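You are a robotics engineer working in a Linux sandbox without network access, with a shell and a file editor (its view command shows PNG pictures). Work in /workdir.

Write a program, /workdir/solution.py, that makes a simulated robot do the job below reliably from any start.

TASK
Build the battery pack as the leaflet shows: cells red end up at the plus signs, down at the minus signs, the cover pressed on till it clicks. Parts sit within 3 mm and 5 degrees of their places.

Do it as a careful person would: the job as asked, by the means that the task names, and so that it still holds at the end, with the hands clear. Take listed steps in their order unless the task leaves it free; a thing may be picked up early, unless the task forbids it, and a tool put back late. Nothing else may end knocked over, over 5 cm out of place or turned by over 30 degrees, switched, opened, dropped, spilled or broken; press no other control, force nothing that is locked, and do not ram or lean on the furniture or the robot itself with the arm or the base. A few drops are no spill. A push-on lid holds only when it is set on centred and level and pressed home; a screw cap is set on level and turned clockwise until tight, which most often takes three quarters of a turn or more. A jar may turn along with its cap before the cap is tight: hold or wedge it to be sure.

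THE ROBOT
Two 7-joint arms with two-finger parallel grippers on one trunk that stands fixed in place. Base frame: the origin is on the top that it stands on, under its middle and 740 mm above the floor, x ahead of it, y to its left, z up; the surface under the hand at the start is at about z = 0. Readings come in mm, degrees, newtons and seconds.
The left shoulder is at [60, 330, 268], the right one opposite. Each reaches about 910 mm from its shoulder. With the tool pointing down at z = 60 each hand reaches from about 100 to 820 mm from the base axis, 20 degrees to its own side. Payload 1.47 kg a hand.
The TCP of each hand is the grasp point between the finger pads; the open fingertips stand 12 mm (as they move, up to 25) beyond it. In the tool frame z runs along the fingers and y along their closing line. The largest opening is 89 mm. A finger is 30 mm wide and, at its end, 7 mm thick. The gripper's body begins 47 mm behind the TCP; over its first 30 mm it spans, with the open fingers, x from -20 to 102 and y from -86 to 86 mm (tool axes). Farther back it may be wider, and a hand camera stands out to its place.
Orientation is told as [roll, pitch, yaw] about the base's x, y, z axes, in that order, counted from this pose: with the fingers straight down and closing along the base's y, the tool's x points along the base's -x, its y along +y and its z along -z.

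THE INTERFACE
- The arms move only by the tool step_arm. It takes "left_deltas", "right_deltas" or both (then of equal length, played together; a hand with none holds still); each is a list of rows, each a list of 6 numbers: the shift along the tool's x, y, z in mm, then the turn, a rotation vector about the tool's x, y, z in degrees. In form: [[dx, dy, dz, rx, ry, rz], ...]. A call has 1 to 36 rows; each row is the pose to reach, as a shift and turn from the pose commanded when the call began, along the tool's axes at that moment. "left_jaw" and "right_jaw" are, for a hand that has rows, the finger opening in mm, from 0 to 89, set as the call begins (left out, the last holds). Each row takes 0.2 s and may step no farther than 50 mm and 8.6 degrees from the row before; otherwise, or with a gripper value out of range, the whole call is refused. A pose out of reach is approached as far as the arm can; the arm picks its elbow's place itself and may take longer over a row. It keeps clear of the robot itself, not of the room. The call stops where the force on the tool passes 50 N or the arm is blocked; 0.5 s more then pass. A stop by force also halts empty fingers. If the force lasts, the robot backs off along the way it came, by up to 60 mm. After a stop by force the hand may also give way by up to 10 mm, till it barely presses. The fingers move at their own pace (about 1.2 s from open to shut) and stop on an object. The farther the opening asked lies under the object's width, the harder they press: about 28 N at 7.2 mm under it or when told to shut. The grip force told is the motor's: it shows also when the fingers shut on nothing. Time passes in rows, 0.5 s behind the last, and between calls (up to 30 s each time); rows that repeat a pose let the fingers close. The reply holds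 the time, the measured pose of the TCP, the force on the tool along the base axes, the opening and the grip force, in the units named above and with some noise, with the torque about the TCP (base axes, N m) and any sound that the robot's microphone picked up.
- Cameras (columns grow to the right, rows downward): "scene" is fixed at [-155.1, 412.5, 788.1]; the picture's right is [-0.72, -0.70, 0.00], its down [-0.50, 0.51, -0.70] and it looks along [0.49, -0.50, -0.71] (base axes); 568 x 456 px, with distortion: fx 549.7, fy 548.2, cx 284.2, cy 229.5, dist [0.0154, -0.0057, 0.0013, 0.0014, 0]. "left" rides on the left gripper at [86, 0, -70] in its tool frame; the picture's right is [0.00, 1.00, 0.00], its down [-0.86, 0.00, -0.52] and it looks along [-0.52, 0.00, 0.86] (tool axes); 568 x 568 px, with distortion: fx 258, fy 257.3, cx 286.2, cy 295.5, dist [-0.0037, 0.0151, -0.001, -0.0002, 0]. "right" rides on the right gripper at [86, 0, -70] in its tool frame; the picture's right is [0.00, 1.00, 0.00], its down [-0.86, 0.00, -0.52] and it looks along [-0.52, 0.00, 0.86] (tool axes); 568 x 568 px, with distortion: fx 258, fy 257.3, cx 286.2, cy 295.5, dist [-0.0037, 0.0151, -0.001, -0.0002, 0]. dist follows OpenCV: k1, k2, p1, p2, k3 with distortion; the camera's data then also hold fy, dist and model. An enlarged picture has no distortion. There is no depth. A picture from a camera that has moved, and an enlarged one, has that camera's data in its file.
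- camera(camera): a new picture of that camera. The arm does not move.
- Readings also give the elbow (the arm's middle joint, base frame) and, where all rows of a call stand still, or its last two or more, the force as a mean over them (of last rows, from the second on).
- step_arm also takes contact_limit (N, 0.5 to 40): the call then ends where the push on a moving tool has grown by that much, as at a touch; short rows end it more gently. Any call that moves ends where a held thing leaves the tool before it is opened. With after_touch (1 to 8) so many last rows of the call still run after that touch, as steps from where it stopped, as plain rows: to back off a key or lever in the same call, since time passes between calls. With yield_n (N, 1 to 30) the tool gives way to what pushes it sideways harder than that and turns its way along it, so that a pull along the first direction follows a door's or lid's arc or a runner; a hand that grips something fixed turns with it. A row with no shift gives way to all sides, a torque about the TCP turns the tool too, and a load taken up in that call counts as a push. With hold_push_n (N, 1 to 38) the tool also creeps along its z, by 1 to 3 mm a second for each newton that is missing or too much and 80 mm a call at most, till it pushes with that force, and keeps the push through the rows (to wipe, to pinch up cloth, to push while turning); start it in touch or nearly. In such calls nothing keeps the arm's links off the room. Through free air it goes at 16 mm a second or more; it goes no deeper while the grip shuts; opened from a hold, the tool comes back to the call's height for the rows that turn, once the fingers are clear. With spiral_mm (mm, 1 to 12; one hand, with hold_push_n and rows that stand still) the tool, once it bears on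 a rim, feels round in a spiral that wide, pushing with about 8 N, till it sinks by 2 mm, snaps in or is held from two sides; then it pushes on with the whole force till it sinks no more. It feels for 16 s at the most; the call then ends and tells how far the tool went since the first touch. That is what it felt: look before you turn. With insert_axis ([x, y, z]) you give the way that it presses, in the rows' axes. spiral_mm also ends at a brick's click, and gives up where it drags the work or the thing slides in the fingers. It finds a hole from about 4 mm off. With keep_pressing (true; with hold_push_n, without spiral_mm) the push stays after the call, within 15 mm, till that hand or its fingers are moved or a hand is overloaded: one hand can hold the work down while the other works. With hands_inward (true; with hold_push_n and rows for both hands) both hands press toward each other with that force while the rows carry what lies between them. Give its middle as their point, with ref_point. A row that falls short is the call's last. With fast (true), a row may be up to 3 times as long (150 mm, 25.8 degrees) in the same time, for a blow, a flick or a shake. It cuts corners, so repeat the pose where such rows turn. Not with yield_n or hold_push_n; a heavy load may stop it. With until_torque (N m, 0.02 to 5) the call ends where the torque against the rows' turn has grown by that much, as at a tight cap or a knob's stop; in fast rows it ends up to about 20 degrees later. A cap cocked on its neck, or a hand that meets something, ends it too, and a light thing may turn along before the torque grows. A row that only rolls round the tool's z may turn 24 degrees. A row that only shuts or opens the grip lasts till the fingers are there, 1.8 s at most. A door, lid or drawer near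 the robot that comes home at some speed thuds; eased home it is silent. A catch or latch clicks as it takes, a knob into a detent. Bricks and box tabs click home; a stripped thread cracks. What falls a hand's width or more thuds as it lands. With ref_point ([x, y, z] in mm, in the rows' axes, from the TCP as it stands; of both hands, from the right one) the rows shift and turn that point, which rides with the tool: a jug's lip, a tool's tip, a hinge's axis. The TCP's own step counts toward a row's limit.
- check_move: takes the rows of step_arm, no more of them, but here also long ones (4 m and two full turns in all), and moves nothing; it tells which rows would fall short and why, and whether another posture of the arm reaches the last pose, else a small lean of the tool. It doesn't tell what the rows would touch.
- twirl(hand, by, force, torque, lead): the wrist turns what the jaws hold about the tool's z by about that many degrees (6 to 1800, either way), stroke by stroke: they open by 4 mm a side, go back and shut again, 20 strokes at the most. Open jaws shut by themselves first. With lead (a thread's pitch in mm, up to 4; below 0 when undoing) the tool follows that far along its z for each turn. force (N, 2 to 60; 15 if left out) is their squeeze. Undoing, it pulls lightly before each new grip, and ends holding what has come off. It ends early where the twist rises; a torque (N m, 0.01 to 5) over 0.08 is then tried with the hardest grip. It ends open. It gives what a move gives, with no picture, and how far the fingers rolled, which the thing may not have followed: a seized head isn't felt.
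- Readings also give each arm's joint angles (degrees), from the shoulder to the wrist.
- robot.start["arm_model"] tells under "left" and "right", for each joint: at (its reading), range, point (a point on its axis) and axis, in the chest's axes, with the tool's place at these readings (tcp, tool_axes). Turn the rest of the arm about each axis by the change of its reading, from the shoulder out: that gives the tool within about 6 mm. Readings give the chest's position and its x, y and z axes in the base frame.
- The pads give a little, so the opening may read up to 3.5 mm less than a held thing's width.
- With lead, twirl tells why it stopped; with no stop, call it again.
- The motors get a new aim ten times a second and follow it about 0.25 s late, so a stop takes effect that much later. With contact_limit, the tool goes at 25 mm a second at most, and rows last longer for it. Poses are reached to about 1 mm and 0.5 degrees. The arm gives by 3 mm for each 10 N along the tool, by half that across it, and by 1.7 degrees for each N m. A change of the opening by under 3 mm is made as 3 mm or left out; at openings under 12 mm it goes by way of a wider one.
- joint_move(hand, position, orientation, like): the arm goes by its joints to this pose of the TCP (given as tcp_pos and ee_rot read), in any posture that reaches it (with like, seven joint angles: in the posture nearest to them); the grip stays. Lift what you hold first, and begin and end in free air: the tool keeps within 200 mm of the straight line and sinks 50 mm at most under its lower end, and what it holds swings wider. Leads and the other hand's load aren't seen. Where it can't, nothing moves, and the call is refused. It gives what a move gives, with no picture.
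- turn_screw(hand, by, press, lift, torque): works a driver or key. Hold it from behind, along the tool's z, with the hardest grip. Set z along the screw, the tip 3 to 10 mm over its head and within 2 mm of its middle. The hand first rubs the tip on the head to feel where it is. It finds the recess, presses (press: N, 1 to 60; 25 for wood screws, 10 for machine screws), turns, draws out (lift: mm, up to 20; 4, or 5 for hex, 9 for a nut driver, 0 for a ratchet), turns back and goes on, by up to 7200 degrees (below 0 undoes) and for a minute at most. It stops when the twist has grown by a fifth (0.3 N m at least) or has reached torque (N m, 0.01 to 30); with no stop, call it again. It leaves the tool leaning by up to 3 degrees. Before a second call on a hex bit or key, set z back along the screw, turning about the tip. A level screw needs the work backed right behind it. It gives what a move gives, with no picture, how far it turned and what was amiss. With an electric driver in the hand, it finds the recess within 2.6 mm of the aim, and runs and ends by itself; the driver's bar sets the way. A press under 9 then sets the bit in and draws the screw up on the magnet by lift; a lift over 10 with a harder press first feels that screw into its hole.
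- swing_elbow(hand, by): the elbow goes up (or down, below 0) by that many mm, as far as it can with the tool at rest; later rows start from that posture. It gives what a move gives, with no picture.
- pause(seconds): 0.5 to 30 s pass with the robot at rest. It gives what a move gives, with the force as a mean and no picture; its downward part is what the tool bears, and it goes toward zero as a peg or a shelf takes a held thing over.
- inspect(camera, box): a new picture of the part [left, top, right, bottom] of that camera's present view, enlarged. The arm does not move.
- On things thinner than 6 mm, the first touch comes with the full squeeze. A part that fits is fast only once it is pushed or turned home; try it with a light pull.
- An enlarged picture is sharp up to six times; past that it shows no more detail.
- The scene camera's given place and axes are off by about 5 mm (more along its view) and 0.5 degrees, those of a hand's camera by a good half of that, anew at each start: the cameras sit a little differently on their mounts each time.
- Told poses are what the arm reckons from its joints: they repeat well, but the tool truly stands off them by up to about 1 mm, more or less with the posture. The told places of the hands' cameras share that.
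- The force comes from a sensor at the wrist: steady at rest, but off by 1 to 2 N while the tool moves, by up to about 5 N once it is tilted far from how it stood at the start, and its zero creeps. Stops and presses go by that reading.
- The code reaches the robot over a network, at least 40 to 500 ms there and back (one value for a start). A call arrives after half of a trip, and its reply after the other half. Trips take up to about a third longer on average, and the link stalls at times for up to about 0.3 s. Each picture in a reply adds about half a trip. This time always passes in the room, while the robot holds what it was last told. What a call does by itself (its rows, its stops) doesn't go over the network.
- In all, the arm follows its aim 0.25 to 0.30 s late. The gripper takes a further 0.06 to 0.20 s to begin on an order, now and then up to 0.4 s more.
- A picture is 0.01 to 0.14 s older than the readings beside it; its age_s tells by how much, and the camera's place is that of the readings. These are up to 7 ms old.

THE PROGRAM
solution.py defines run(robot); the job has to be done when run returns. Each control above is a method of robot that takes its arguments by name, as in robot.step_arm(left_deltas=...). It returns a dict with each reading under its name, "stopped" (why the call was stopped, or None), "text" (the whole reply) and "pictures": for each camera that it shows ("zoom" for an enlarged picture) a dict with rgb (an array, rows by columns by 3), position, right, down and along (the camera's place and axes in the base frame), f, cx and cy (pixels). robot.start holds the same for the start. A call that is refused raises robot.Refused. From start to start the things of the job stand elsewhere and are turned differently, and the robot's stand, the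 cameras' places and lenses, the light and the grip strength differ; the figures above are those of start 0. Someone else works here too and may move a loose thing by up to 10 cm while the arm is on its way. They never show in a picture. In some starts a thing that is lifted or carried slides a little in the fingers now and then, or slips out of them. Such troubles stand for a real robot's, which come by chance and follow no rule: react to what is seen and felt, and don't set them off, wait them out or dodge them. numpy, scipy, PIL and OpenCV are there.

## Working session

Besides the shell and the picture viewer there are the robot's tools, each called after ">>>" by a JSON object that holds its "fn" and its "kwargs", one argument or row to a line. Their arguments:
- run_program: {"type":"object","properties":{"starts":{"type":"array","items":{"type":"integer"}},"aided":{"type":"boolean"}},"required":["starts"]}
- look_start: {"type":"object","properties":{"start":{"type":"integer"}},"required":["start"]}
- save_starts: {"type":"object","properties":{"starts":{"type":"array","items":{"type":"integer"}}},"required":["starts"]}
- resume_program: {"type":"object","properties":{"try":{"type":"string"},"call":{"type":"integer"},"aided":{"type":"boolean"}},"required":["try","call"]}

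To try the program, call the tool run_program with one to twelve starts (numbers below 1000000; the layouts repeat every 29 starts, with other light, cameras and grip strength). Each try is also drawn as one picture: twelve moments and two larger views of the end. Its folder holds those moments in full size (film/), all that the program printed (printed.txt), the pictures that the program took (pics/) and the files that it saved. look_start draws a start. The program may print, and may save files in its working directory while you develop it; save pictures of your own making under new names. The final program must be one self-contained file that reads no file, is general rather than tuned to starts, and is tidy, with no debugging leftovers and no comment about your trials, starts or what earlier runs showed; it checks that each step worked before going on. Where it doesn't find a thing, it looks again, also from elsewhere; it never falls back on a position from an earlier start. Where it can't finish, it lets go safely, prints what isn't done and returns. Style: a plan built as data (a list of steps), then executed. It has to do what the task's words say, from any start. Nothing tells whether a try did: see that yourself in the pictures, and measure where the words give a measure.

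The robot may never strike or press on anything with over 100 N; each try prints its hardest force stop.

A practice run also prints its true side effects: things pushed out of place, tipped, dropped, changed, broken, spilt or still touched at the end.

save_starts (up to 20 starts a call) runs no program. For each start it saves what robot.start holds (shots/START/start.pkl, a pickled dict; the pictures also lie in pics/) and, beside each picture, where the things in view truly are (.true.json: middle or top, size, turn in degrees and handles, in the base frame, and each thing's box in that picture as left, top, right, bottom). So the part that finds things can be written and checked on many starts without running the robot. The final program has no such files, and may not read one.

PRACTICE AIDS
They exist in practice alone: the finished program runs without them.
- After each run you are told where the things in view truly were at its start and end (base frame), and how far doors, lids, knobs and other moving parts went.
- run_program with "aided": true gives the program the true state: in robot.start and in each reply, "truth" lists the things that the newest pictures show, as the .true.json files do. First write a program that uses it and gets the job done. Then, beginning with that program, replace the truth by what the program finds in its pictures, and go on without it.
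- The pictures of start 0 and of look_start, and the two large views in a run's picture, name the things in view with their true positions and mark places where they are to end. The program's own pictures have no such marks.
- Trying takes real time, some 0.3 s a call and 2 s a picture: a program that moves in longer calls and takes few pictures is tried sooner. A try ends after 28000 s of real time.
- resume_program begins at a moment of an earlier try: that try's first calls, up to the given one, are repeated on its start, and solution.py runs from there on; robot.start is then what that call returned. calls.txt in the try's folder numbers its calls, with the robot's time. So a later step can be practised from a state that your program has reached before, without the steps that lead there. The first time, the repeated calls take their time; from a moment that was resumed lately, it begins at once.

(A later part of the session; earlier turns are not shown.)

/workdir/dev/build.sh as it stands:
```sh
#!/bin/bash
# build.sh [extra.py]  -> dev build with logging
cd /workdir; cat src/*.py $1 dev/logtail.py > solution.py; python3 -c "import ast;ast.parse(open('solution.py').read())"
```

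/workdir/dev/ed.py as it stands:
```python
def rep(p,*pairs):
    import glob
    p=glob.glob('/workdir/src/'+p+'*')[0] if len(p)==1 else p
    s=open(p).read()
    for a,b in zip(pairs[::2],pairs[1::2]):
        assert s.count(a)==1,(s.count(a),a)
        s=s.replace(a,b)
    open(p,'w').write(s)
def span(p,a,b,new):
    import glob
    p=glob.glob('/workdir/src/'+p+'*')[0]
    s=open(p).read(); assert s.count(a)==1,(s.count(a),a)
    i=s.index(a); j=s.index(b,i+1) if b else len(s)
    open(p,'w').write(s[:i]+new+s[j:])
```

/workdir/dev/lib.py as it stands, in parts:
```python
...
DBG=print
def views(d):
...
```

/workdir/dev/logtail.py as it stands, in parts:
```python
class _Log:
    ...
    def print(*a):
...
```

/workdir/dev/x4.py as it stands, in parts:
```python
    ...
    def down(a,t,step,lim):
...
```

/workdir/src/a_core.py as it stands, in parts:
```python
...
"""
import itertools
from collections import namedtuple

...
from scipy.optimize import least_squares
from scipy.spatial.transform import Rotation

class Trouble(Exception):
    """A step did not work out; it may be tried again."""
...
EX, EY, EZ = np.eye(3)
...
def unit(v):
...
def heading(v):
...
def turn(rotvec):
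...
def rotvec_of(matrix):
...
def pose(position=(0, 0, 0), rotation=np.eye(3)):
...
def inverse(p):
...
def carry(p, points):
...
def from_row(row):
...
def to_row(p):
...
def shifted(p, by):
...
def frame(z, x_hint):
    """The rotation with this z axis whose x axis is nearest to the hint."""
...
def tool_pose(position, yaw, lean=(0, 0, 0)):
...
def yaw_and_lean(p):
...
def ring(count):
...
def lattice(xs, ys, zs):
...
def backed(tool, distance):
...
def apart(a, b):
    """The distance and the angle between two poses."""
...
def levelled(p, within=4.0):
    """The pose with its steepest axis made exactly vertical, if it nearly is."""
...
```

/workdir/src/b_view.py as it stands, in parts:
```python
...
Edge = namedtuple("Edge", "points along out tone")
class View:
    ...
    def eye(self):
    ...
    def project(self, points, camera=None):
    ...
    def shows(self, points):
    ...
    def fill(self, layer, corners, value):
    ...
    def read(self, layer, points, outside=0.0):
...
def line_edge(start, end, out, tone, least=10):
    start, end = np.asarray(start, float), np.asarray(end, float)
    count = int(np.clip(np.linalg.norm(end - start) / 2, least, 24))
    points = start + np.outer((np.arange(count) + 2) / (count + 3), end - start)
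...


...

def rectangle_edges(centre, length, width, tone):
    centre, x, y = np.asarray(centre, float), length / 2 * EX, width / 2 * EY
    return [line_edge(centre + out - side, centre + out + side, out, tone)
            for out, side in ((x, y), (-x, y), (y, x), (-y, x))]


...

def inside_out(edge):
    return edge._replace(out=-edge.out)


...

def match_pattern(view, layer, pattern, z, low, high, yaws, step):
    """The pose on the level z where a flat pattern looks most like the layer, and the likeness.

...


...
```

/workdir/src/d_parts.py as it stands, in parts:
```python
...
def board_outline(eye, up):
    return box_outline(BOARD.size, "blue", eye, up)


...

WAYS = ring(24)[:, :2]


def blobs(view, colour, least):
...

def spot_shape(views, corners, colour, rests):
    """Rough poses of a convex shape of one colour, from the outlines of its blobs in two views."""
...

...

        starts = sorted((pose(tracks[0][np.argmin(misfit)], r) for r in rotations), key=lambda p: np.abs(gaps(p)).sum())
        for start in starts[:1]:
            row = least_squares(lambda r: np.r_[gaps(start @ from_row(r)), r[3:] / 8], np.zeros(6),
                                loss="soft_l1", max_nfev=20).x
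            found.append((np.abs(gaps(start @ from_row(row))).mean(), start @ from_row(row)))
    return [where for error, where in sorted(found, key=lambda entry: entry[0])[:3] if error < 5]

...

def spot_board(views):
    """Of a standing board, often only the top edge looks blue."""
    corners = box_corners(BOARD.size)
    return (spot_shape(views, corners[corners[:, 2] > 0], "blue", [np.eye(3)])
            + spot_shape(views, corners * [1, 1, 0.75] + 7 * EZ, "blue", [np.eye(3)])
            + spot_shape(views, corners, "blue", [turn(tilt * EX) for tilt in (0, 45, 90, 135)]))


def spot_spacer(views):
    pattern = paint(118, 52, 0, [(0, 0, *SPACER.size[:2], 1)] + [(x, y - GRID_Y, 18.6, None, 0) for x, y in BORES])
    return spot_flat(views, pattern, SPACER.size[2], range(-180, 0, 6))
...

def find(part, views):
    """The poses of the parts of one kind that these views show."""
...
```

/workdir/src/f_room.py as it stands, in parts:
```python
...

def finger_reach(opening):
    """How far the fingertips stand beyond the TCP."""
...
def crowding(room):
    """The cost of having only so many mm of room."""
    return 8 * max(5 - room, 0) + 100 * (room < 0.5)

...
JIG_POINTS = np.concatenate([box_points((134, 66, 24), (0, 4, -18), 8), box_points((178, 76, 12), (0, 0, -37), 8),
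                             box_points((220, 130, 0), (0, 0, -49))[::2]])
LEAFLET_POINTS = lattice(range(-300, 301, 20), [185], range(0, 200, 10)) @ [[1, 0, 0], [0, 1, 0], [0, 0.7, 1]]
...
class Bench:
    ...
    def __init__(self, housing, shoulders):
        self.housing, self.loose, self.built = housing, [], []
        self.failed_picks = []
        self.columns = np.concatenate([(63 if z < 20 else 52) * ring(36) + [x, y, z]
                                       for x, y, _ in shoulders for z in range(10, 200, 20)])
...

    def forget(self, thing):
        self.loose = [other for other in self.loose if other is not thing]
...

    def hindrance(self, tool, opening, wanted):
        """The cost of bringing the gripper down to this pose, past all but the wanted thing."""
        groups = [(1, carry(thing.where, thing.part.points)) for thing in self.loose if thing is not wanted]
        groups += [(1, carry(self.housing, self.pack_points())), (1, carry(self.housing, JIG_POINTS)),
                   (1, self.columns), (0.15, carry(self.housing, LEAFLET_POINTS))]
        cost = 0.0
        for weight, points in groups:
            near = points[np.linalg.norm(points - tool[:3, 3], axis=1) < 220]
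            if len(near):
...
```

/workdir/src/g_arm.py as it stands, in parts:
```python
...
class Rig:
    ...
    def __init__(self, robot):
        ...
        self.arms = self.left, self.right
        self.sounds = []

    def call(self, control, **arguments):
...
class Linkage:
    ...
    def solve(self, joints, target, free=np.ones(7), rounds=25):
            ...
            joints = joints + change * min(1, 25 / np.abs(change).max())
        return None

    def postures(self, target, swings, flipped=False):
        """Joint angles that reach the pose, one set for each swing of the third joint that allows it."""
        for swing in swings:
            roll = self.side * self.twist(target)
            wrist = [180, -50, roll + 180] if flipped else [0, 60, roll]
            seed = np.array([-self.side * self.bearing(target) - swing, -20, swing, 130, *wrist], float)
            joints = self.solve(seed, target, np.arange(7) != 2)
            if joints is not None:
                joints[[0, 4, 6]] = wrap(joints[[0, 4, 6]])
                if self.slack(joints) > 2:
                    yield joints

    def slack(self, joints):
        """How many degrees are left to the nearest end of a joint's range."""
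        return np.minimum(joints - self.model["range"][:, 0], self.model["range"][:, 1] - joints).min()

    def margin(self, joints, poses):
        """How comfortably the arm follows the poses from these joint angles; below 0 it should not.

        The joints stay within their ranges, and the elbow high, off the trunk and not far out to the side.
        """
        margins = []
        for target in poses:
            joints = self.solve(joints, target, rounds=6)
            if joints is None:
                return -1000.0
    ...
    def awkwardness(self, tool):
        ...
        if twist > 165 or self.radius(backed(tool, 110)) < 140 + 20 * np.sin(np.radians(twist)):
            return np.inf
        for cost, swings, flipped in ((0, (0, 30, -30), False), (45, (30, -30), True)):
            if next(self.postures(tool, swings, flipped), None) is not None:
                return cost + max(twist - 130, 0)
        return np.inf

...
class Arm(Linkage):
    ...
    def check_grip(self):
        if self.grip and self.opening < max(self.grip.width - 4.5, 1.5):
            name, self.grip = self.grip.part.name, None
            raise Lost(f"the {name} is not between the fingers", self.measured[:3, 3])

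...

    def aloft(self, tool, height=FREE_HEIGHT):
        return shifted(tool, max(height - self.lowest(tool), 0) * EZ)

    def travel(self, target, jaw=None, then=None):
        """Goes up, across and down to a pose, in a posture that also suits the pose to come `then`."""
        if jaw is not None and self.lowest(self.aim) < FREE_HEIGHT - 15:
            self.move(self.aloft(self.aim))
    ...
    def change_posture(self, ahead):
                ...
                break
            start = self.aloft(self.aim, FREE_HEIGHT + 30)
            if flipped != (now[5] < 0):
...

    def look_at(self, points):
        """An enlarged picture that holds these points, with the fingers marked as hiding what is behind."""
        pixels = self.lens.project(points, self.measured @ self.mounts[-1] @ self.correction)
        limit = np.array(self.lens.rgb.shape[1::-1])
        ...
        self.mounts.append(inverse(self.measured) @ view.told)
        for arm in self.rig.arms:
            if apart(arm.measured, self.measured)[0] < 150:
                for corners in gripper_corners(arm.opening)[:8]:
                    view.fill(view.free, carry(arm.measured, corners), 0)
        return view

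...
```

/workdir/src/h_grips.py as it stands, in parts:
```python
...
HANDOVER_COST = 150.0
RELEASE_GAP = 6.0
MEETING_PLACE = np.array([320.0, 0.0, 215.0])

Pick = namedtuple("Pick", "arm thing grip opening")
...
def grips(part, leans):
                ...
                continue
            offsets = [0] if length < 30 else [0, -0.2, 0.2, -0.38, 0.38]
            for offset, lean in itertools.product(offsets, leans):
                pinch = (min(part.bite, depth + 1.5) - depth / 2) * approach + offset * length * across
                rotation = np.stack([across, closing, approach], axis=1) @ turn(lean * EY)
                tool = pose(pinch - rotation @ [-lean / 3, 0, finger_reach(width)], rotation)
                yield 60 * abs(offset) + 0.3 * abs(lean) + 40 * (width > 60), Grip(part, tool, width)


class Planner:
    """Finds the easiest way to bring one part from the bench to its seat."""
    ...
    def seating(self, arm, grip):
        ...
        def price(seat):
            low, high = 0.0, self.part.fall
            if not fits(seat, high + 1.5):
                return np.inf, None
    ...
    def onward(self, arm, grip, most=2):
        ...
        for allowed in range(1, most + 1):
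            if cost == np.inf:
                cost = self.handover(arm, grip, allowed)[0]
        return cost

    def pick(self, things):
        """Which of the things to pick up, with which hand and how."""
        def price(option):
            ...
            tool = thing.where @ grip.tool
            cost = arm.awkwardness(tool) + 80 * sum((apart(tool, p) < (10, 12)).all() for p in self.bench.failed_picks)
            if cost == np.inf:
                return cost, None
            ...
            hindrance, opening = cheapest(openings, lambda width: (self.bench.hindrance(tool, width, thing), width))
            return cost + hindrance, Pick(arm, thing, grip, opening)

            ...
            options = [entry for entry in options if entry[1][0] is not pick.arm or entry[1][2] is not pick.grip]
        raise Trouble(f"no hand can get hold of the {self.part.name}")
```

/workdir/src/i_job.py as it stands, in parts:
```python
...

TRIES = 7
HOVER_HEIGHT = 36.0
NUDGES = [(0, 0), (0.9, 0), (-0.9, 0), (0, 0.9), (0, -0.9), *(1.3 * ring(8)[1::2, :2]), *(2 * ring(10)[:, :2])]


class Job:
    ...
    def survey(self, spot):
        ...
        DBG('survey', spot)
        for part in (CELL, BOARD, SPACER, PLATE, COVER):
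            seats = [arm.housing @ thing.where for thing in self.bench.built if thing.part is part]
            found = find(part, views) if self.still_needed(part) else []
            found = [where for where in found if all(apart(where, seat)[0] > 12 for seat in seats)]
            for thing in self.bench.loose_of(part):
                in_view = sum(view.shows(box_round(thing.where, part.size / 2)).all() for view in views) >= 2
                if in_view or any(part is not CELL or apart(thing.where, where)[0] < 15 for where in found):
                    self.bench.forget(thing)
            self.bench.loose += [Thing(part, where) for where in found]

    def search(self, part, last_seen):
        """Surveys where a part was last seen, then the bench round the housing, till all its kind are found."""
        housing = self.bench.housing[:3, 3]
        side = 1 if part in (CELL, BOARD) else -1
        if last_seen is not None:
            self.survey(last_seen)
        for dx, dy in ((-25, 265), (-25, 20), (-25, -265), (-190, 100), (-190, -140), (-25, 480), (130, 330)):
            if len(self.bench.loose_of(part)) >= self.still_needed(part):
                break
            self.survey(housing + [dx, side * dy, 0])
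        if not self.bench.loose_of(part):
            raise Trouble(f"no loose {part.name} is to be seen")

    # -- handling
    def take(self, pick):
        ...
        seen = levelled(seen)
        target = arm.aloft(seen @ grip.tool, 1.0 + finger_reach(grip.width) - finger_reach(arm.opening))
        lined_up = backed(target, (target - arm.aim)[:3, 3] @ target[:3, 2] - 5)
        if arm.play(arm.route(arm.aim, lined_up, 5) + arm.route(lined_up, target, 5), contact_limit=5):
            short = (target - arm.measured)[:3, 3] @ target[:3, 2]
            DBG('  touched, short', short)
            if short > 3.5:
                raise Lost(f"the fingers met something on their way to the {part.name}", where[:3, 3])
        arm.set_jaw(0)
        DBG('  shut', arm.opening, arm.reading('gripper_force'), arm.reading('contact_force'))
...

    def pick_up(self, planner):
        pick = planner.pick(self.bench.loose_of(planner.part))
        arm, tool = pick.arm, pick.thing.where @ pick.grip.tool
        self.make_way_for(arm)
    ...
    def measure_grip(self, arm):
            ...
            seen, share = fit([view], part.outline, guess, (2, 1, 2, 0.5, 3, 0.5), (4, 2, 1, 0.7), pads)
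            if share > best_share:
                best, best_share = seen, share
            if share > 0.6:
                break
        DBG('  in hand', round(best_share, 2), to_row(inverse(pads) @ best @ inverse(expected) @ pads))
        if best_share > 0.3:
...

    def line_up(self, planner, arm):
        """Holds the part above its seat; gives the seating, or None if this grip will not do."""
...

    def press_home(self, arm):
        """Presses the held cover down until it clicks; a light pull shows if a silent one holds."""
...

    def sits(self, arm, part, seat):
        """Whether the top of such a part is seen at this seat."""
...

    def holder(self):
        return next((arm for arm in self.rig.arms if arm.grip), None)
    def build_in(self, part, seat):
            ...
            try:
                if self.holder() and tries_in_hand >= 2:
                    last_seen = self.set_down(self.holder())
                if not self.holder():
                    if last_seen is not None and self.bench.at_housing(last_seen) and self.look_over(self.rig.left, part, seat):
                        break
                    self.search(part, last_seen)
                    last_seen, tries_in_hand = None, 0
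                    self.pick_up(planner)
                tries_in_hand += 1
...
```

```bash
cd /workdir/dev && python3 - <<'E'
from ed import *
rep('b','least, 24))','least, 12))',
'''def rectangle_edges(centre, length, width, tone):
    centre, x, y = np.asarray(centre, float), length / 2 * EX, width / 2 * EY
    return [line_edge(centre + out - side, centre + out + side, out, tone)
''','''def rectangle_edges(centre, length, width, tone, least=10):
    centre, x, y = np.asarray(centre, float), length / 2 * EX, width / 2 * EY
    return [line_edge(centre + out - side, centre + out + side, out, tone, least)
''',
'''def inside_out(edge):''','''def carry_edge(p, edge):
    return Edge(carry(p, edge.points), edge.along @ p[:3, :3].T, edge.out @ p[:3, :3].T, edge.tone)


def inside_out(edge):''',
'''def match_pattern(''','''def sweep(view, outline, near):
    """Slides and turns a model over the bench round a pose; gives the pose where its edges show best."""
    edges = outline(carry(inverse(near), view.eye), near[2, :3])
    shifts = lattice(np.arange(-114, 115, 3), np.arange(-114, 115, 3), [0])
    best = -np.inf, near
    for yaw in range(-30, 31, 3):
        where, contrast = near @ pose(rotation=turn(yaw * EZ)), 0
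        for points, _, out, tone in edges:
            inner, outer = (view.read(view.tone(tone), shifts[:, None] + carry(where, (points + side * out)[::3]))
                            for side in (-1.5, 1.5))
            contrast = contrast + np.tanh((inner - outer) / 10).sum(axis=1)
        if contrast.max() > best[0]:
            best = contrast.max(), shifted(where, shifts[np.argmax(contrast)])
    return best[1]


def match_pattern(''')
rep('d','''    return box_outline(BOARD.size, "blue", eye, up)
''','''    edges = box_outline(BOARD.size, "blue", eye, up)
    if unit(eye)[1] < -0.25:
        pads = [edge for k in range(-2, 3) for edge in rectangle_edges([12.15 * k, 20, 2], 8.3, 13.2, "blue", 4)]
        edges += [carry_edge(pose(rotation=turn(90 * EX)), inside_out(some_of(edge, slice(1, None, 2)))) for edge in pads]
    return edges
''',
'def spot_shape(views, corners, colour, rests):','def spot_shape(views, corners, colour, rests, sway=8.0):',
'''        starts = sorted((pose(tracks[0][np.argmin(misfit)], r) for r in rotations), key=lambda p: np.abs(gaps(p)).sum())
        for start in starts[:1]:
            row = least_squares(lambda r: np.r_[gaps(start @ from_row(r)), r[3:] / 8], np.zeros(6),
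                                loss="soft_l1", max_nfev=20).x
            found.append((np.abs(gaps(start @ from_row(row))).mean(), start @ from_row(row)))
''','''        start = min((pose(tracks[0][np.argmin(misfit)], r) for r in rotations), key=lambda p: np.abs(gaps(p)).sum())
        row = least_squares(lambda r: np.r_[gaps(start @ from_row(r)), r[3:] / (sway, sway, 8)], np.zeros(6),
                            loss="soft_l1", max_nfev=20).x
        found.append((np.abs(gaps(start @ from_row(row))).mean(), start @ from_row(row)))
''')
span('d','def spot_board(','def spot_spacer(','''def spot_board(views):
    """Of a standing board, often only the top edge looks blue; only its pads tell which way round it is."""
    corners = box_corners(BOARD.size)
    standing = [where for depth in (0, 0.4, 0.75) for where in spot_shape(
        views, corners * [1, 1, depth] + (1 - depth) * corners[-1] * EZ, "blue", [np.eye(3)], 0.2)]
    fallen = spot_shape(views, corners, "blue", [turn(tilt * EX) for tilt in (0, 45, 90, 135)] + [turn(90 * EY)])
    return standing + [where @ flip for where in fallen for flip in FLIPS]


''')
rep('d','WAYS = ring(24)[:, :2]\n','WAYS = ring(24)[:, :2]\nFLIPS = [pose(rotation=turn(180 * axis)) for axis in (np.zeros(3), EX, EY, EZ)]\n')
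span('d','def find(part','','''def refine(part, views, guess):
    """Fits a part lying level, as guessed, and sloping either way; gives the best rating and pose."""
    across = unit(np.cross(EZ, guess[:3, np.argmax(part.size)]))
    starts = [(levelled(guess, 20), 0.2)]
    if across.any():
        starts += [(pose(guess[:3, 3], turn(slope * across) @ guess[:3, :3]), 4) for slope in (0, 9, -9)]
    best = 0.0, guess
    for start, tilt in starts:
        where, share = fit(views, part.outline, start, (4, 4, 4, tilt, tilt, 3), (4, 2.5, 1.5), pose(start[:3, 3]))
        shares = [fit([view], part.outline, where, (0.8, 0.8, 0.8, 0.1, 0.1, 0.1), (1.5, 0.8))[1]
                  for view in views if share > 0.15 and view.shows(where[None, :3, 3])[0]]
        rating = np.mean(shares + sorted(shares)[-2:]) - 0.015 * tilt if len(shares) > 1 else 0
        if rating > best[0]:
            best = rating, where
        if rating > 0.8:
            break
    DBG('   fit', part.name, round(best[0], 2), best[1][:3, 3], rotvec_of(best[1]))
    return best


def find(part, views):
    """The poses of the parts of one kind that at least two of these views show."""
    fitted = sorted((refine(part, views, guess) for guess in part.spot(views)), key=lambda entry: -entry[0])
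    found = [where for rating, where in fitted if rating > (0.35 if part is CELL else 0.45)]
    return found if part is CELL else found[:1]

''')
E
python3 t7.py '013*' 2
```

```text
1l | cell 2s n=10 e2.3 0.55/0.00 | board 3s e2.7 t0 0.83/0.37
1r | pacer 1s e2.0 t0 1.00/0.41 | plate 2s e2.4 t0 0.84/0.43 | cover 1s e2.7 t0 0.88/0.63
14l | cell 2s n=10 e1.7 0.52/0.00 | board 2s e1.1 t0 0.84/0.43
14l | cell 1s n=6 e4.8 0.49/0.00
16l | cell 2s n=10 e1.5 0.55/0.00 | board 3s e1.5 t0 0.91/0.55
16l | board 3s e9.0 t3 0.00/0.79
2l | cell 2s n=10 e1.7 0.52/0.00 | board 3s e1.1 t0 0.82/0.35
2r | pacer 1s e0.4 t0 1.00/0.43 | plate 1s e2.8 t0 0.82/0.00 | cover 1s e0.7 t0 0.85/0.21
3l | cell 2s n=9 e3.6 0.33/0.00 | board 4s e2.4 t0 0.75/0.47
3l | cell 2s n=3 e18.5 0.64/0.48 | board 1s e34.3 t46 0.00/0.68
9l | cell 1s n=10 e102.8 0.53/0.78 | board 3s e1.4 t0 0.86/0.44
9r | pacer 1s e1.2 t0 1.00/0.42 | plate 2s e0.9 t0 0.85/0.41 | cover 1s e2.0 t0 0.86/0.00
```

```bash
cd /workdir/dev && cat >> lib.py <<'E'
def crop(v,items,c,half=45,k=4,label=''):
    p=v.project(np.array([c],float))[0].astype(int)
    a=np.pad(np.clip(v.rgb[...,::-1]*1.3,0,255),((400,400),(400,400),(0,0)))
    p=np.clip(p,-100,660)
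    im=cv2.resize(a[p[1]+400-half:p[1]+400+half,p[0]+400-half:p[0]+400+half].astype(np.uint8),None,fx=k,fy=k)
    for outline,w in items:
        for e in outline(carry(inverse(w),v.eye),w[2,:3]):
            for q in (v.project(carry(w,e.points))-p+half+.5)*k: cv2.circle(im,(int(q[0]),int(q[1])),1,(255,255,0),-1)
    cv2.putText(im,label,(4,16),0,0.5,(0,255,255),1)
    return im
E
cat > t11.py <<'E'
from lib import *
import lib
lib.DBG=lambda *a:None
W=views('013_start3'); V=[W[i] for i in (19,21,23)]
g=[w for w in spot_cells(V) if abs(w[2,2])<.9][0]
r,w=refine(CELL,V,g); print(r,w[:3,2:].T,g[:3,2:].T)
print([fit([v],cell_outline,w,(0.8, 0.8, 0.8, 0.1, 0.1, 0.1), (1.5, 0.8))[1] for v in V],[v.shows(w[None,:3,3]) for v in V])
cv2.imwrite('/workdir/view/a.png',np.hstack([crop(v,[(cell_outline,w)],w[:3,3],70,3) for v in V]))
E
python3 t11.py
```

```text
0.32749999999999996 [[ -0.1   -0.96   0.25]
 [315.29  88.    18.72]] [[ -0.1   -0.99   0.09]
 [315.28  87.19  18.9 ]]
[0.5375, 0.2375, 0.0] [array([ True]), array([ True]), array([False])]
```

View /workdir/view/a.png

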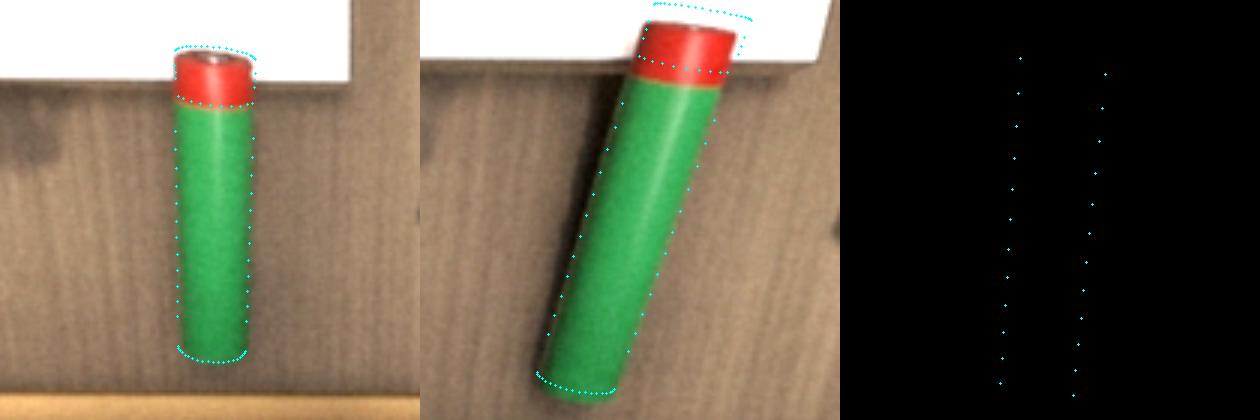

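```bash
cd /workdir/dev && python3 - <<'E'
from ed import *
rep('d','(0.8, 0.8, 0.8, 0.1, 0.1, 0.1), (1.5, 0.8))[1]','(1.2, 1.2, 1.2, 0.2, 0.2, 0.2), (3, 1.5, 0.8))[1]')
rep('f','''    def hindrance(self, tool, opening, wanted):
        """The cost of bringing the gripper down to this pose, past all but the wanted thing."""
        groups = [(1, carry(thing.where, thing.part.points)) for thing in self.loose if thing is not wanted]
        groups += [(1, carry(self.housing, self.pack_points())), (1, carry(self.housing, JIG_POINTS)),
                   (1, self.columns), (0.15, carry(self.housing, LEAFLET_POINTS))]
        cost = 0.0
        for weight, points in groups:
''','''    def in_sight(self, edge, eye, level, owner=None):
        """What is left of an edge above a level, and with the other built-in parts in the way."""
        rays = edge.points + unit(eye - edge.points) * np.arange(2, 40, 3)[:, None, None]
        keep = edge.points[:, 2] > level
        for thing in self.built:
            if thing is not owner:
                keep &= (np.abs(carry(inverse(thing.where), rays)) > thing.part.size / 2).any(axis=2).all(axis=0)
        return some_of(edge, keep)

    def top_outline(self, thing, eye, up):
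        """The visible edges round the top of a seated part, in the housing's frame."""
        part, seat = thing
        return [self.in_sight(carry_edge(seat, edge), eye, seat[2, 3] + part.size[2] / 2 - 5, thing)
                for edge in part.outline(carry(inverse(seat), eye), up @ seat[:3, :3])]

    def outline(self, eye, up):
        """The visible edges of the pack as far as it is built."""
        return ([self.in_sight(edge, eye, -1) for edge in housing_outline(eye, up)]
                + [edge for thing in self.built for edge in self.top_outline(thing, eye, up)])

    def highest(self):
        return max((carry(where, part.points)[:, 2].max() for part, where in self.loose), default=0)

    def obstacles(self, wanted):
        """Points on all but the wanted thing, in groups, each with how sure its place is."""
        groups = [(1, carry(thing.where, thing.part.points)) for thing in self.loose if thing is not wanted]
        return groups + [(1, carry(self.housing, self.pack_points())), (1, carry(self.housing, JIG_POINTS)),
                         (1, self.columns), (0.15, carry(self.housing, LEAFLET_POINTS))]

    def hindrance(self, tool, opening, wanted):
        """The cost of bringing the gripper down to this pose, past all but the wanted thing."""
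        cost = 0.0
        for weight, points in self.obstacles(wanted):
''',
'''    def forget(self, thing):''','''    def filled(self, seat):
        return any(thing.where is seat for thing in self.built)

    def forget(self, thing):''',
'        self.failed_picks = []\n','        self.failed_picks, self.failed_drags = [], []\n',
'''    return 8 * max(5 - room, 0) + 100 * (room < 0.5)''','''    return 8 * max(5 - room, 0) + BLOCKED * (room < 0.5)''',
'def finger_reach(opening):','BLOCKED = 400.0\n\n\ndef finger_reach(opening):',
'box_points((220, 130, 0), (0, 0, -49))[::2]','box_points((220, 130, 0), (0, 0, -48))[::2]')
rep('g','''            return np.inf
        for cost, swings, flipped''','''            return np.inf
        tips = carry(tool, np.concatenate(gripper_corners(20)[:2]))
        if np.linalg.norm(tips - np.clip(tips, [*self.shoulder[:2], 57], self.shoulder), axis=1).min() < 86:
            return np.inf
        for cost, swings, flipped''',
'''            name, self.grip = self.grip.part.name, None
''','''            name = self.grip.part.name
            self.let_go(8)
''',
'''    def aloft(self, tool, height=FREE_HEIGHT):
        return shifted(tool, max(height - self.lowest(tool), 0) * EZ)
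''','''    def raised(self, tool, height):
        return shifted(tool, max(height - self.lowest(tool), 0) * EZ)

    def aloft(self, tool, extra=0.0):
        """The pose, raised as far as needed to clear everything on the bench."""
        return self.raised(tool, self.rig.free_height + extra)
''',
'self.lowest(self.aim) < FREE_HEIGHT - 15','self.lowest(self.aim) < self.rig.free_height - 15',
'self.aloft(self.aim, FREE_HEIGHT + 30)','self.aloft(self.aim, 30)',
'        self.sounds = []\n','        self.sounds, self.free_height = [], FREE_HEIGHT\n',
'''    def look_at(self, points):
        """An enlarged picture that holds these points, with the fingers marked as hiding what is behind."""
''','''    def look_past_load(self, points):
        view = self.look_at(points)
        if self.grip:
            view.fill(view.free, carry(self.measured @ inverse(self.grip.tool), self.grip.part.points * 1.1), 0)
        return view

    def look_at(self, points):
        """An enlarged picture that holds these points, with the fingers marked as hiding what is behind."""
''')
rep('h','''            offsets = [0] if length < 30 else [0, -0.2, 0.2, -0.38, 0.38]
            for offset, lean in itertools.product(offsets, leans):
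                pinch = (min(part.bite, depth + 1.5) - depth / 2) * approach + offset * length * across
                rotation = np.stack([across, closing, approach], axis=1) @ turn(lean * EY)
                tool = pose(pinch - rotation @ [-lean / 3, 0, finger_reach(width)], rotation)
                yield 60 * abs(offset) + 0.3 * abs(lean) + 40 * (width > 60), Grip(part, tool, width)
''','''            offsets = [0] if end_on else [0, -10, 10] if length < 30 else length * np.array([0, -0.2, 0.2, -0.38, 0.38])
            for offset, lean in itertools.product(offsets, leans):
                bite = min(part.bite + 4 * (width > 60), depth + 1.5)
                pinch = (bite - depth / 2) * approach + offset * across
                rotation = np.stack([across, closing, approach], axis=1) @ turn(lean * EY)
                for heel in (0, lean / 4) if end_on and lean else (-lean / 3,):
                    tool = pose(pinch - rotation @ [heel, 0, finger_reach(width)], rotation)
                    yield 60 * abs(offset) / length + 0.3 * abs(lean) + 40 * (width > 60), Grip(part, tool, width)
''',
'''            cost = arm.awkwardness(tool) + 80 * sum((apart(tool, p) < (10, 12)).all() for p in self.bench.failed_picks)
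''','''            cost = arm.awkwardness(tool) + sum(resemblance(tool, failed) for failed in self.bench.failed_picks)
''',
'''class Planner:''','''def resemblance(tool, failed):
    """The cost of bringing the fingers down much as on a try that failed."""
    along, across, _ = np.abs(carry(inverse(failed), tool[:3, 3]))
    alike = along < 60 and across < 6 and abs(tool[:3, 1] @ failed[:3, 1]) > 0.9
    return alike * (0.5 + 0.25 * (along < 6)) * BLOCKED


class Planner:''',
'''        """Which of the things to pick up, with which hand and how."""''','''        """Which of the things to pick up, with which hand and how; None if the fingers have no room."""''',
'''            if cost == np.inf:
                return cost, None
            openings''','''            if cost >= BLOCKED:
                return np.inf, None
            openings''',
'''            return cost + hindrance, Pick(arm, thing, grip, opening)''','''            return cost + hindrance if hindrance < BLOCKED else np.inf, Pick(arm, thing, grip, opening)''',
'''                for arm in self.rig.arms:
                    trespass = max(arm.side * (self.bench.housing[1, 3] - tool[1, 3]), 0)
                    if trespass < 170:
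                        options.append((cost + trespass / 3 + arm.off_work_yaw(tool) / 10, (arm, thing, grip)))
''','''                options += [(cost + extra, (arm, thing, grip)) for extra, arm in self.hands_for(tool)]
''',
'''    def pick(self, things):''','''    def hands_for(self, tool):
        """The hands that may go to a pose, each with a cost for leaving its own side and its usual turn."""
        for arm in self.rig.arms:
            trespass = max(arm.side * (self.bench.housing[1, 3] - tool[1, 3]), 0)
            if trespass < 170:
                yield trespass / 3 + arm.off_work_yaw(tool) / 10, arm

    def pick(self, things):''',
'''        raise Trouble(f"no hand can get hold of the {self.part.name}")
''','''        return None

    def drag(self, thing):
        """A hand, where its shut fingers bear on a thing, and the shift that draws the thing into the open."""
        points = carry(thing.where, thing.part.points)
        others = np.concatenate([group for _, group in self.bench.obstacles(thing)])
        others = cKDTree(others[others[:, 2] > points[:, 2].min() + 4][:, :2])
        top = np.r_[thing.where[:2, 3], points[np.linalg.norm(points - thing.where[:3, 3], axis=1) < 30, 2].max()]

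        def price(option):
            arm, tool, _ = option
            return arm.awkwardness(tool) + self.bench.hindrance(tool, 0, thing), option

        options = []
        for way in ring(8) @ turn(-heading(thing.where[:3, np.argmax(thing.part.size)]) * EZ):
            cost = 5 * np.maximum(40 - others.query((points + DRAG * way)[:, :2])[0], 0).mean()
            cost += 100 * sum(max(way @ failed, 0) for failed in self.bench.failed_drags)
            cost += 30 * abs(way @ thing.where[:3, np.argmax(thing.part.size)])
            for spin, lean in itertools.product((0, 90, 180, 270), (0, -25, 25)):
                tool = backed(tool_pose(top, heading(way) + spin, (0, lean, 0)), finger_reach(0))
                options += [(cost + extra + abs(lean) + spin % 180 / 3, (arm, tool, DRAG * way))
                            for extra, arm in self.hands_for(tool)]
        _, choice = cheapest(options, price)
        if choice is None:
            raise Trouble(f"no hand can reach the {self.part.name}")
        return choice
''',
'RELEASE_GAP = 6.0\n','RELEASE_GAP = 6.0\nDRAG = 30.0\n',
'            low, high = 0.0, self.part.fall\n','            low, high = min(2.0, self.part.fall), self.part.fall\n')
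rep('a','from scipy.spatial.transform','from scipy.spatial import cKDTree\nfrom scipy.spatial.transform')
rep('i','''NUDGES = [(0, 0), (0.9, 0), (-0.9, 0), (0, 0.9), (0, -0.9), *(1.3 * ring(8)[1::2, :2]), *(2 * ring(10)[:, :2])]
''','''
# Sideways shifts to try where a part catches on a rim; it is lined up anew for each round.
NUDGE_ROUNDS = [np.r_[np.zeros((1, 3)), nudges] for nudges in (ring(0), ring(4), 1.5 * ring(8)[1::2], 2.2 * ring(8))]
''',
'TRIES = 7','TRIES = 9',
'target = arm.aloft(seen @ grip.tool, 1.0','target = arm.raised(seen @ grip.tool, 1.0',
'''        if arm.play(arm.route(arm.aim, lined_up, 5) + arm.route(lined_up, target, 5), contact_limit=5):
            short = (target - arm.measured)[:3, 3] @ target[:3, 2]
            DBG('  touched, short', short)
            if short > 3.5:
                raise Lost(f"the fingers met something on their way to the {part.name}", where[:3, 3])
''','''        arm.play(arm.route(arm.aim, lined_up, 5) + arm.route(lined_up, target, 5), contact_limit=5)
        if apart(target, arm.measured)[0] > 1.5: DBG('  touched, short', to_row(inverse(target) @ arm.measured), arm.reading('torque'))
        if apart(target, arm.measured)[0] > 3.5:
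            raise Lost(f"the fingers met something on their way to the {part.name}", where[:3, 3])
''',
'''            if share > best_share:
                best, best_share = seen, share
            if share > 0.6:
                break
''','''            if share > best_share + 0.03:
                best, best_share = seen, share
            if share > 0.8:
                break
''',
'''        pick = planner.pick(self.bench.loose_of(planner.part))
''','''        things = self.bench.loose_of(planner.part)
        things = [thing for thing in things if self.bench.at_housing(thing.where[:3, 3])] or things
        pick = planner.pick(things)
        if pick is None:
            self.drag(*planner.drag(things[0]))
            raise Lost(f"the {planner.part.name} first had to be drawn into the open", things[0].where[:3, 3])
''',
'''    def pick_up(self, planner):''','''    def drag(self, arm, tool, shift):
        """Bears lightly on a thing with the fingertips and slides it along."""
        DBG('  drag', arm.name, tool[:3, 3], *np.round(np.hstack(yaw_and_lean(tool))), shift)
        self.bench.failed_drags.append(unit(shift))
        self.make_way_for(arm)
        arm.travel(shifted(tool, 15 * EZ), 4, then=tool)
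        if arm.feel(shifted(tool, -6 * EZ), 3):
            arm.step(arm.route(arm.aim, shifted(arm.aim, shift), 3), hold_push_n=3)
        arm.move(arm.aloft(arm.aim))

    def pick_up(self, planner):''')
span('i','''        for part in (CELL, BOARD, SPACER, PLATE, COVER):
''','    def search(','''        for part in (CELL, BOARD, SPACER, PLATE, COVER):
            found = find(part, views) if self.still_needed(part) else []
            found = [where for where in found if abs(where[1, 3] - spot[1]) < 190]
            for thing in self.bench.loose_of(part):
                in_view = sum(view.shows(box_round(thing.where, part.size / 2)).all() for view in views) >= 2
                seen_again = any(part is not CELL or apart(thing.where, where)[0] < 20 for where in found)
                if seen_again or in_view and abs(thing.where[1, 3] - spot[1]) < 170:
                    self.bench.forget(thing)
            for where in found:
                self.note(Thing(part, where))
        self.rig.free_height = max(FREE_HEIGHT, self.bench.highest() + 15)

    def note(self, thing):
        """Notes a thing as loose, unless it is a cell that stands the right way up in a bore."""
        local = inverse(self.bench.housing) @ thing.where
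        for _, part, seat in LEAFLET:
            if part is thing.part is CELL and apart(seat, local)[0] < 9 and seat[2, 2] * local[2, 2] > 0.98:
                if not self.bench.filled(seat):
                    self.bench.built.append(Thing(part, seat))
                return
        self.bench.loose.append(thing)

''')
span('i','    def line_up(','    def press_home(','''    def track_housing(self, arm):
        """Sees where the housing stands now, for its jig can slide."""
        def fitted(view, guess):
            return fit([view], self.bench.outline, guess, (3, 3, 0.7, 0.02, 0.02, 1.5), (3.5, 2, 1, 0.7))

        known = arm.housing
        seen, share = fitted(arm.look_past_load(box_round(known, (80, 45, 0))), known)
        DBG('  track', round(share, 2), to_row(inverse(known) @ seen))
        if share < 0.5:
            arm.travel(arm.aloft(vantage(known[:3, 3], 260, arm.work_yaw, -10)))
            view = arm.look_past_load(box_round(known, (180, 150, 0)))
            seen, share = fitted(view, sweep(view, self.bench.outline, known))
            DBG('  swept', round(share, 2), to_row(inverse(known) @ seen))
        if share < 0.5:
            raise Trouble("the housing is not seen where it stood")
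        arm.housing = self.bench.housing = seen
        if (apart(known, seen) > (2.5, 1.5)).any():
            other = self.rig.other(arm)
            other.housing = seen @ inverse(known) @ other.housing

    def line_up(self, planner, arm):
        """Holds the part above its seat; gives the seating, or None if this grip will not do."""
        for looked in range(4):
            _, seating = planner.seating(arm, arm.grip)
            if seating is None:
                return None
            hover = self.hover(arm, seating)
            if not looked:
                self.make_way_for(arm)
                arm.travel(arm.aloft(shifted(hover, (arm.housing[:3, 3] - carry(hover, LENS)) * [1, 1, 0])), then=hover)
                self.track_housing(arm)
            elif (apart(hover, arm.aim) < (4, 3)).all():
                return seating
            arm.move(self.hover(arm, seating))
            self.measure_grip(arm)
        raise Trouble(f"the {planner.part.name} does not sit still in the fingers")

    @staticmethod
    def hover(arm, seating):
        return arm.raised(arm.housing @ seating.seat @ arm.grip.tool, DECK_HEIGHT + HOVER_HEIGHT)

    @staticmethod
    def lower(arm, seating, nudges):
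        """Lowers the part into its guides, nudging it aside where it catches on their rim; tells how far is left."""
        part, release = arm.grip.part, seating.release
        home = arm.housing @ seating.seat @ arm.grip.tool
        slow = np.arange(part.entry + 2, part.entry - 3, -1.5)
        left = arm.measured[2, 3] - home[2, 3]
        for nudge in nudges:
            line = shifted(home, turn(heading(home[:, 0]) * EZ) @ nudge)
            for _ in range(2):
                levels = np.r_[np.arange(left, slow[0] + 1, -5), slow, np.arange(slow[-1] - 4, 0, -4)]
                levels = [left, *levels[(levels < left) & (levels > release)], release]
                arm.play([shifted(line, z * EZ) for z in levels], contact_limit=4)
                left = arm.measured[2, 3] - home[2, 3]
                DBG('  insert', np.round(nudge[:2], 1), (arm.measured - home)[:3, 3], 'rel', round(release, 1), arm.reading('contact_force'))
                if left < release + 2:
                    return left
                if abs(left - part.entry) < 3:
                    break
            else:
                return left
            arm.move(shifted(line, (left + 2.5) * EZ))
            left += 2.5
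        return left

    def insert(self, planner, arm):
        """Brings the part far enough into its guides, changing hands if need be; tells which hand did."""
        part = planner.part
        for nudges in NUDGE_ROUNDS:
            for _ in range(4):
                seating = self.line_up(planner, arm)
                if seating:
                    break
                arm = self.hand_over(planner, arm)
            else:
                raise Trouble(f"no grip lets the {part.name} go in")
            left = self.lower(arm, seating, nudges)
            if left < max(seating.release + 2, {CELL: part.fall, COVER: 4}.get(part, 0)):
                return arm
            arm.feel(shifted(arm.aim, max(part.entry + 4 - left, 2) * EZ), 12)
            arm.move(arm.aloft(arm.aim, 25))
            if left > part.entry + 8 and len(nudges) > 1:
                raise Lost(f"something is in the way of the {part.name}", arm.housing[:3, 3])
        raise Trouble(f"the {part.name} does not go in")

''')
span('i','    def sits(','    def holder(','''    def sits(self, arm, thing):
        """Whether the top of the part is seen at its seat."""
        home = arm.housing @ thing.where
        view = arm.look_at(box_round(home, thing.part.size / 2 + 10))
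        outline = functools.partial(self.bench.top_outline, thing)
        seen, share = fit([view], outline, arm.housing, (0.8, 0.8, 2, 0.7, 0.7, 0.7), (2.5, 1.2, 0.7), home)
        error = to_row(inverse(home) @ seen @ thing.where)
        DBG('  sits', round(share, 2), error)
        return share > 0.55 and (np.abs(error) < (2.5, 2.5, 3.5, 3, 3, 3)).all()

    def look_over(self, arm, thing):
        """Whether the part is seen at its seat, from behind the housing or else from before it."""
        self.make_way_for(arm)
        for swing in (45, -40):
            arm.travel(vantage((arm.housing @ thing.where)[:3, 3], 170, arm.work_yaw + swing * arm.side, 18), 70)
            if self.sits(arm, thing):
                return True
        return False

    @staticmethod
    def tamp(arm, thing):
        """Pushes lightly on both ends of a part that may have stuck on its way down."""
        part, seat = thing
        for end in (-0.3, 0.3, 0):
            spot = carry(arm.housing, seat[:3, 3] + part.size * [end, 0, 0.5])
            tool = backed(tool_pose(spot, arm.work_yaw), finger_reach(0))
            arm.travel(arm.aloft(tool), 0)
            arm.feel(tool, 5)

    def put_in(self, planner, arm):
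        """Brings the held part to its seat, lets go and looks whether it is there."""
        part, seat = thing = Thing(planner.part, planner.seat)
        arm = self.insert(planner, arm)
        if part is COVER:
            self.press_home(arm)
        arm.let_go(RELEASE_GAP)
        arm.move(arm.aloft(arm.aim, 15))
        if part is CELL and self.sits(arm, thing) or self.look_over(arm, thing):
            return
        if part in (BOARD, SPACER, PLATE):
            DBG('  tamp')
            self.tamp(arm, thing)
        raise Lost(f"the {part.name} is not seen in its place", (arm.housing @ seat)[:3, 3])

    def set_down(self, arm):
        """Puts the held part on a free spot of the bench, and tells where."""
        spot, held = self.bench.free_spot(), arm.grip.tool
        upright = tool_pose(spot, 180 - 45 * arm.side)
        tool = pose(spot, (levelled(upright @ inverse(held), 30) @ held)[:3, :3])
        arm.move(arm.aloft(arm.aim, 50))
        self.make_way_for(arm)
        arm.travel(arm.aloft(tool, 50), then=arm.raised(tool, 0))
        arm.move(arm.raised(tool, 70))
        arm.feel(arm.raised(tool, -4), 4)
        arm.let_go(16)
        arm.move(arm.aloft(arm.aim))
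        return spot

''')
rep('i','''            try:
                if self.holder() and tries_in_hand >= 2:
                    last_seen = self.set_down(self.holder())
                if not self.holder():
                    if last_seen is not None and self.bench.at_housing(last_seen) and self.look_over(self.rig.left, part, seat):
                        break
                    self.search(part, last_seen)
''','''            if self.bench.filled(seat):
                return
            try:
                if self.holder() and tries_in_hand >= 2:
                    last_seen = self.set_down(self.holder())
                if not self.holder():
                    if last_seen is not None and self.bench.at_housing(last_seen) and self.look_over(self.rig.left, Thing(part, seat)):
                        break
                    self.search(part, last_seen)
                    if self.bench.filled(seat):
                        return
''')
rep('a','import itertools\n','import functools\nimport itertools\n')
E
sed -i "s/\\\\|  take /\\\\|  track \\\\|  take /; s/insert \\\\\[0 0\\\\\]/insert \\\\[0. 0.\\\\]/" show.sh; cat show.sh; python3 t7.py '013*' 1; cd ..; dev/build.sh
```

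```text
#!/bin/bash
# show.sh run-glob : troubles only
for d in /workdir/runs/$1; do echo "== ${d##*/}"; grep -v '   fit\|   cell\|Done\|calib\|agreement\|  track \|  take \|  shut\|in hand\|  sits\|  pick\|  posture\|insert \[0. 0.\]' $d/log.txt | cut -c1-${2:-150} | head -${3:-14}; tail -1 $d/log.txt | cut -c1-80; done
1l | cell 2s n=10 e2.3 0.55/0.00 | board 3s e2.7 t0 0.83/0.40
14l | cell 2s n=10 e1.7 0.52/0.00 | board 2s e1.1 t0 0.85/0.44
16l | cell 3s n=10 e1.5 0.55/0.00 | board 3s e1.4 t0 0.89/0.55
2l | cell 2s n=10 e1.7 0.52/0.00 | board 3s e1.1 t0 0.81/0.34
3l | cell 2s n=9 e3.6 0.33/0.00 | board 4s e4.6 t0 0.87/0.49
9l | cell 1s n=10 e102.8 0.53/0.81 | board 3s e1.6 t0 0.87/0.52
```

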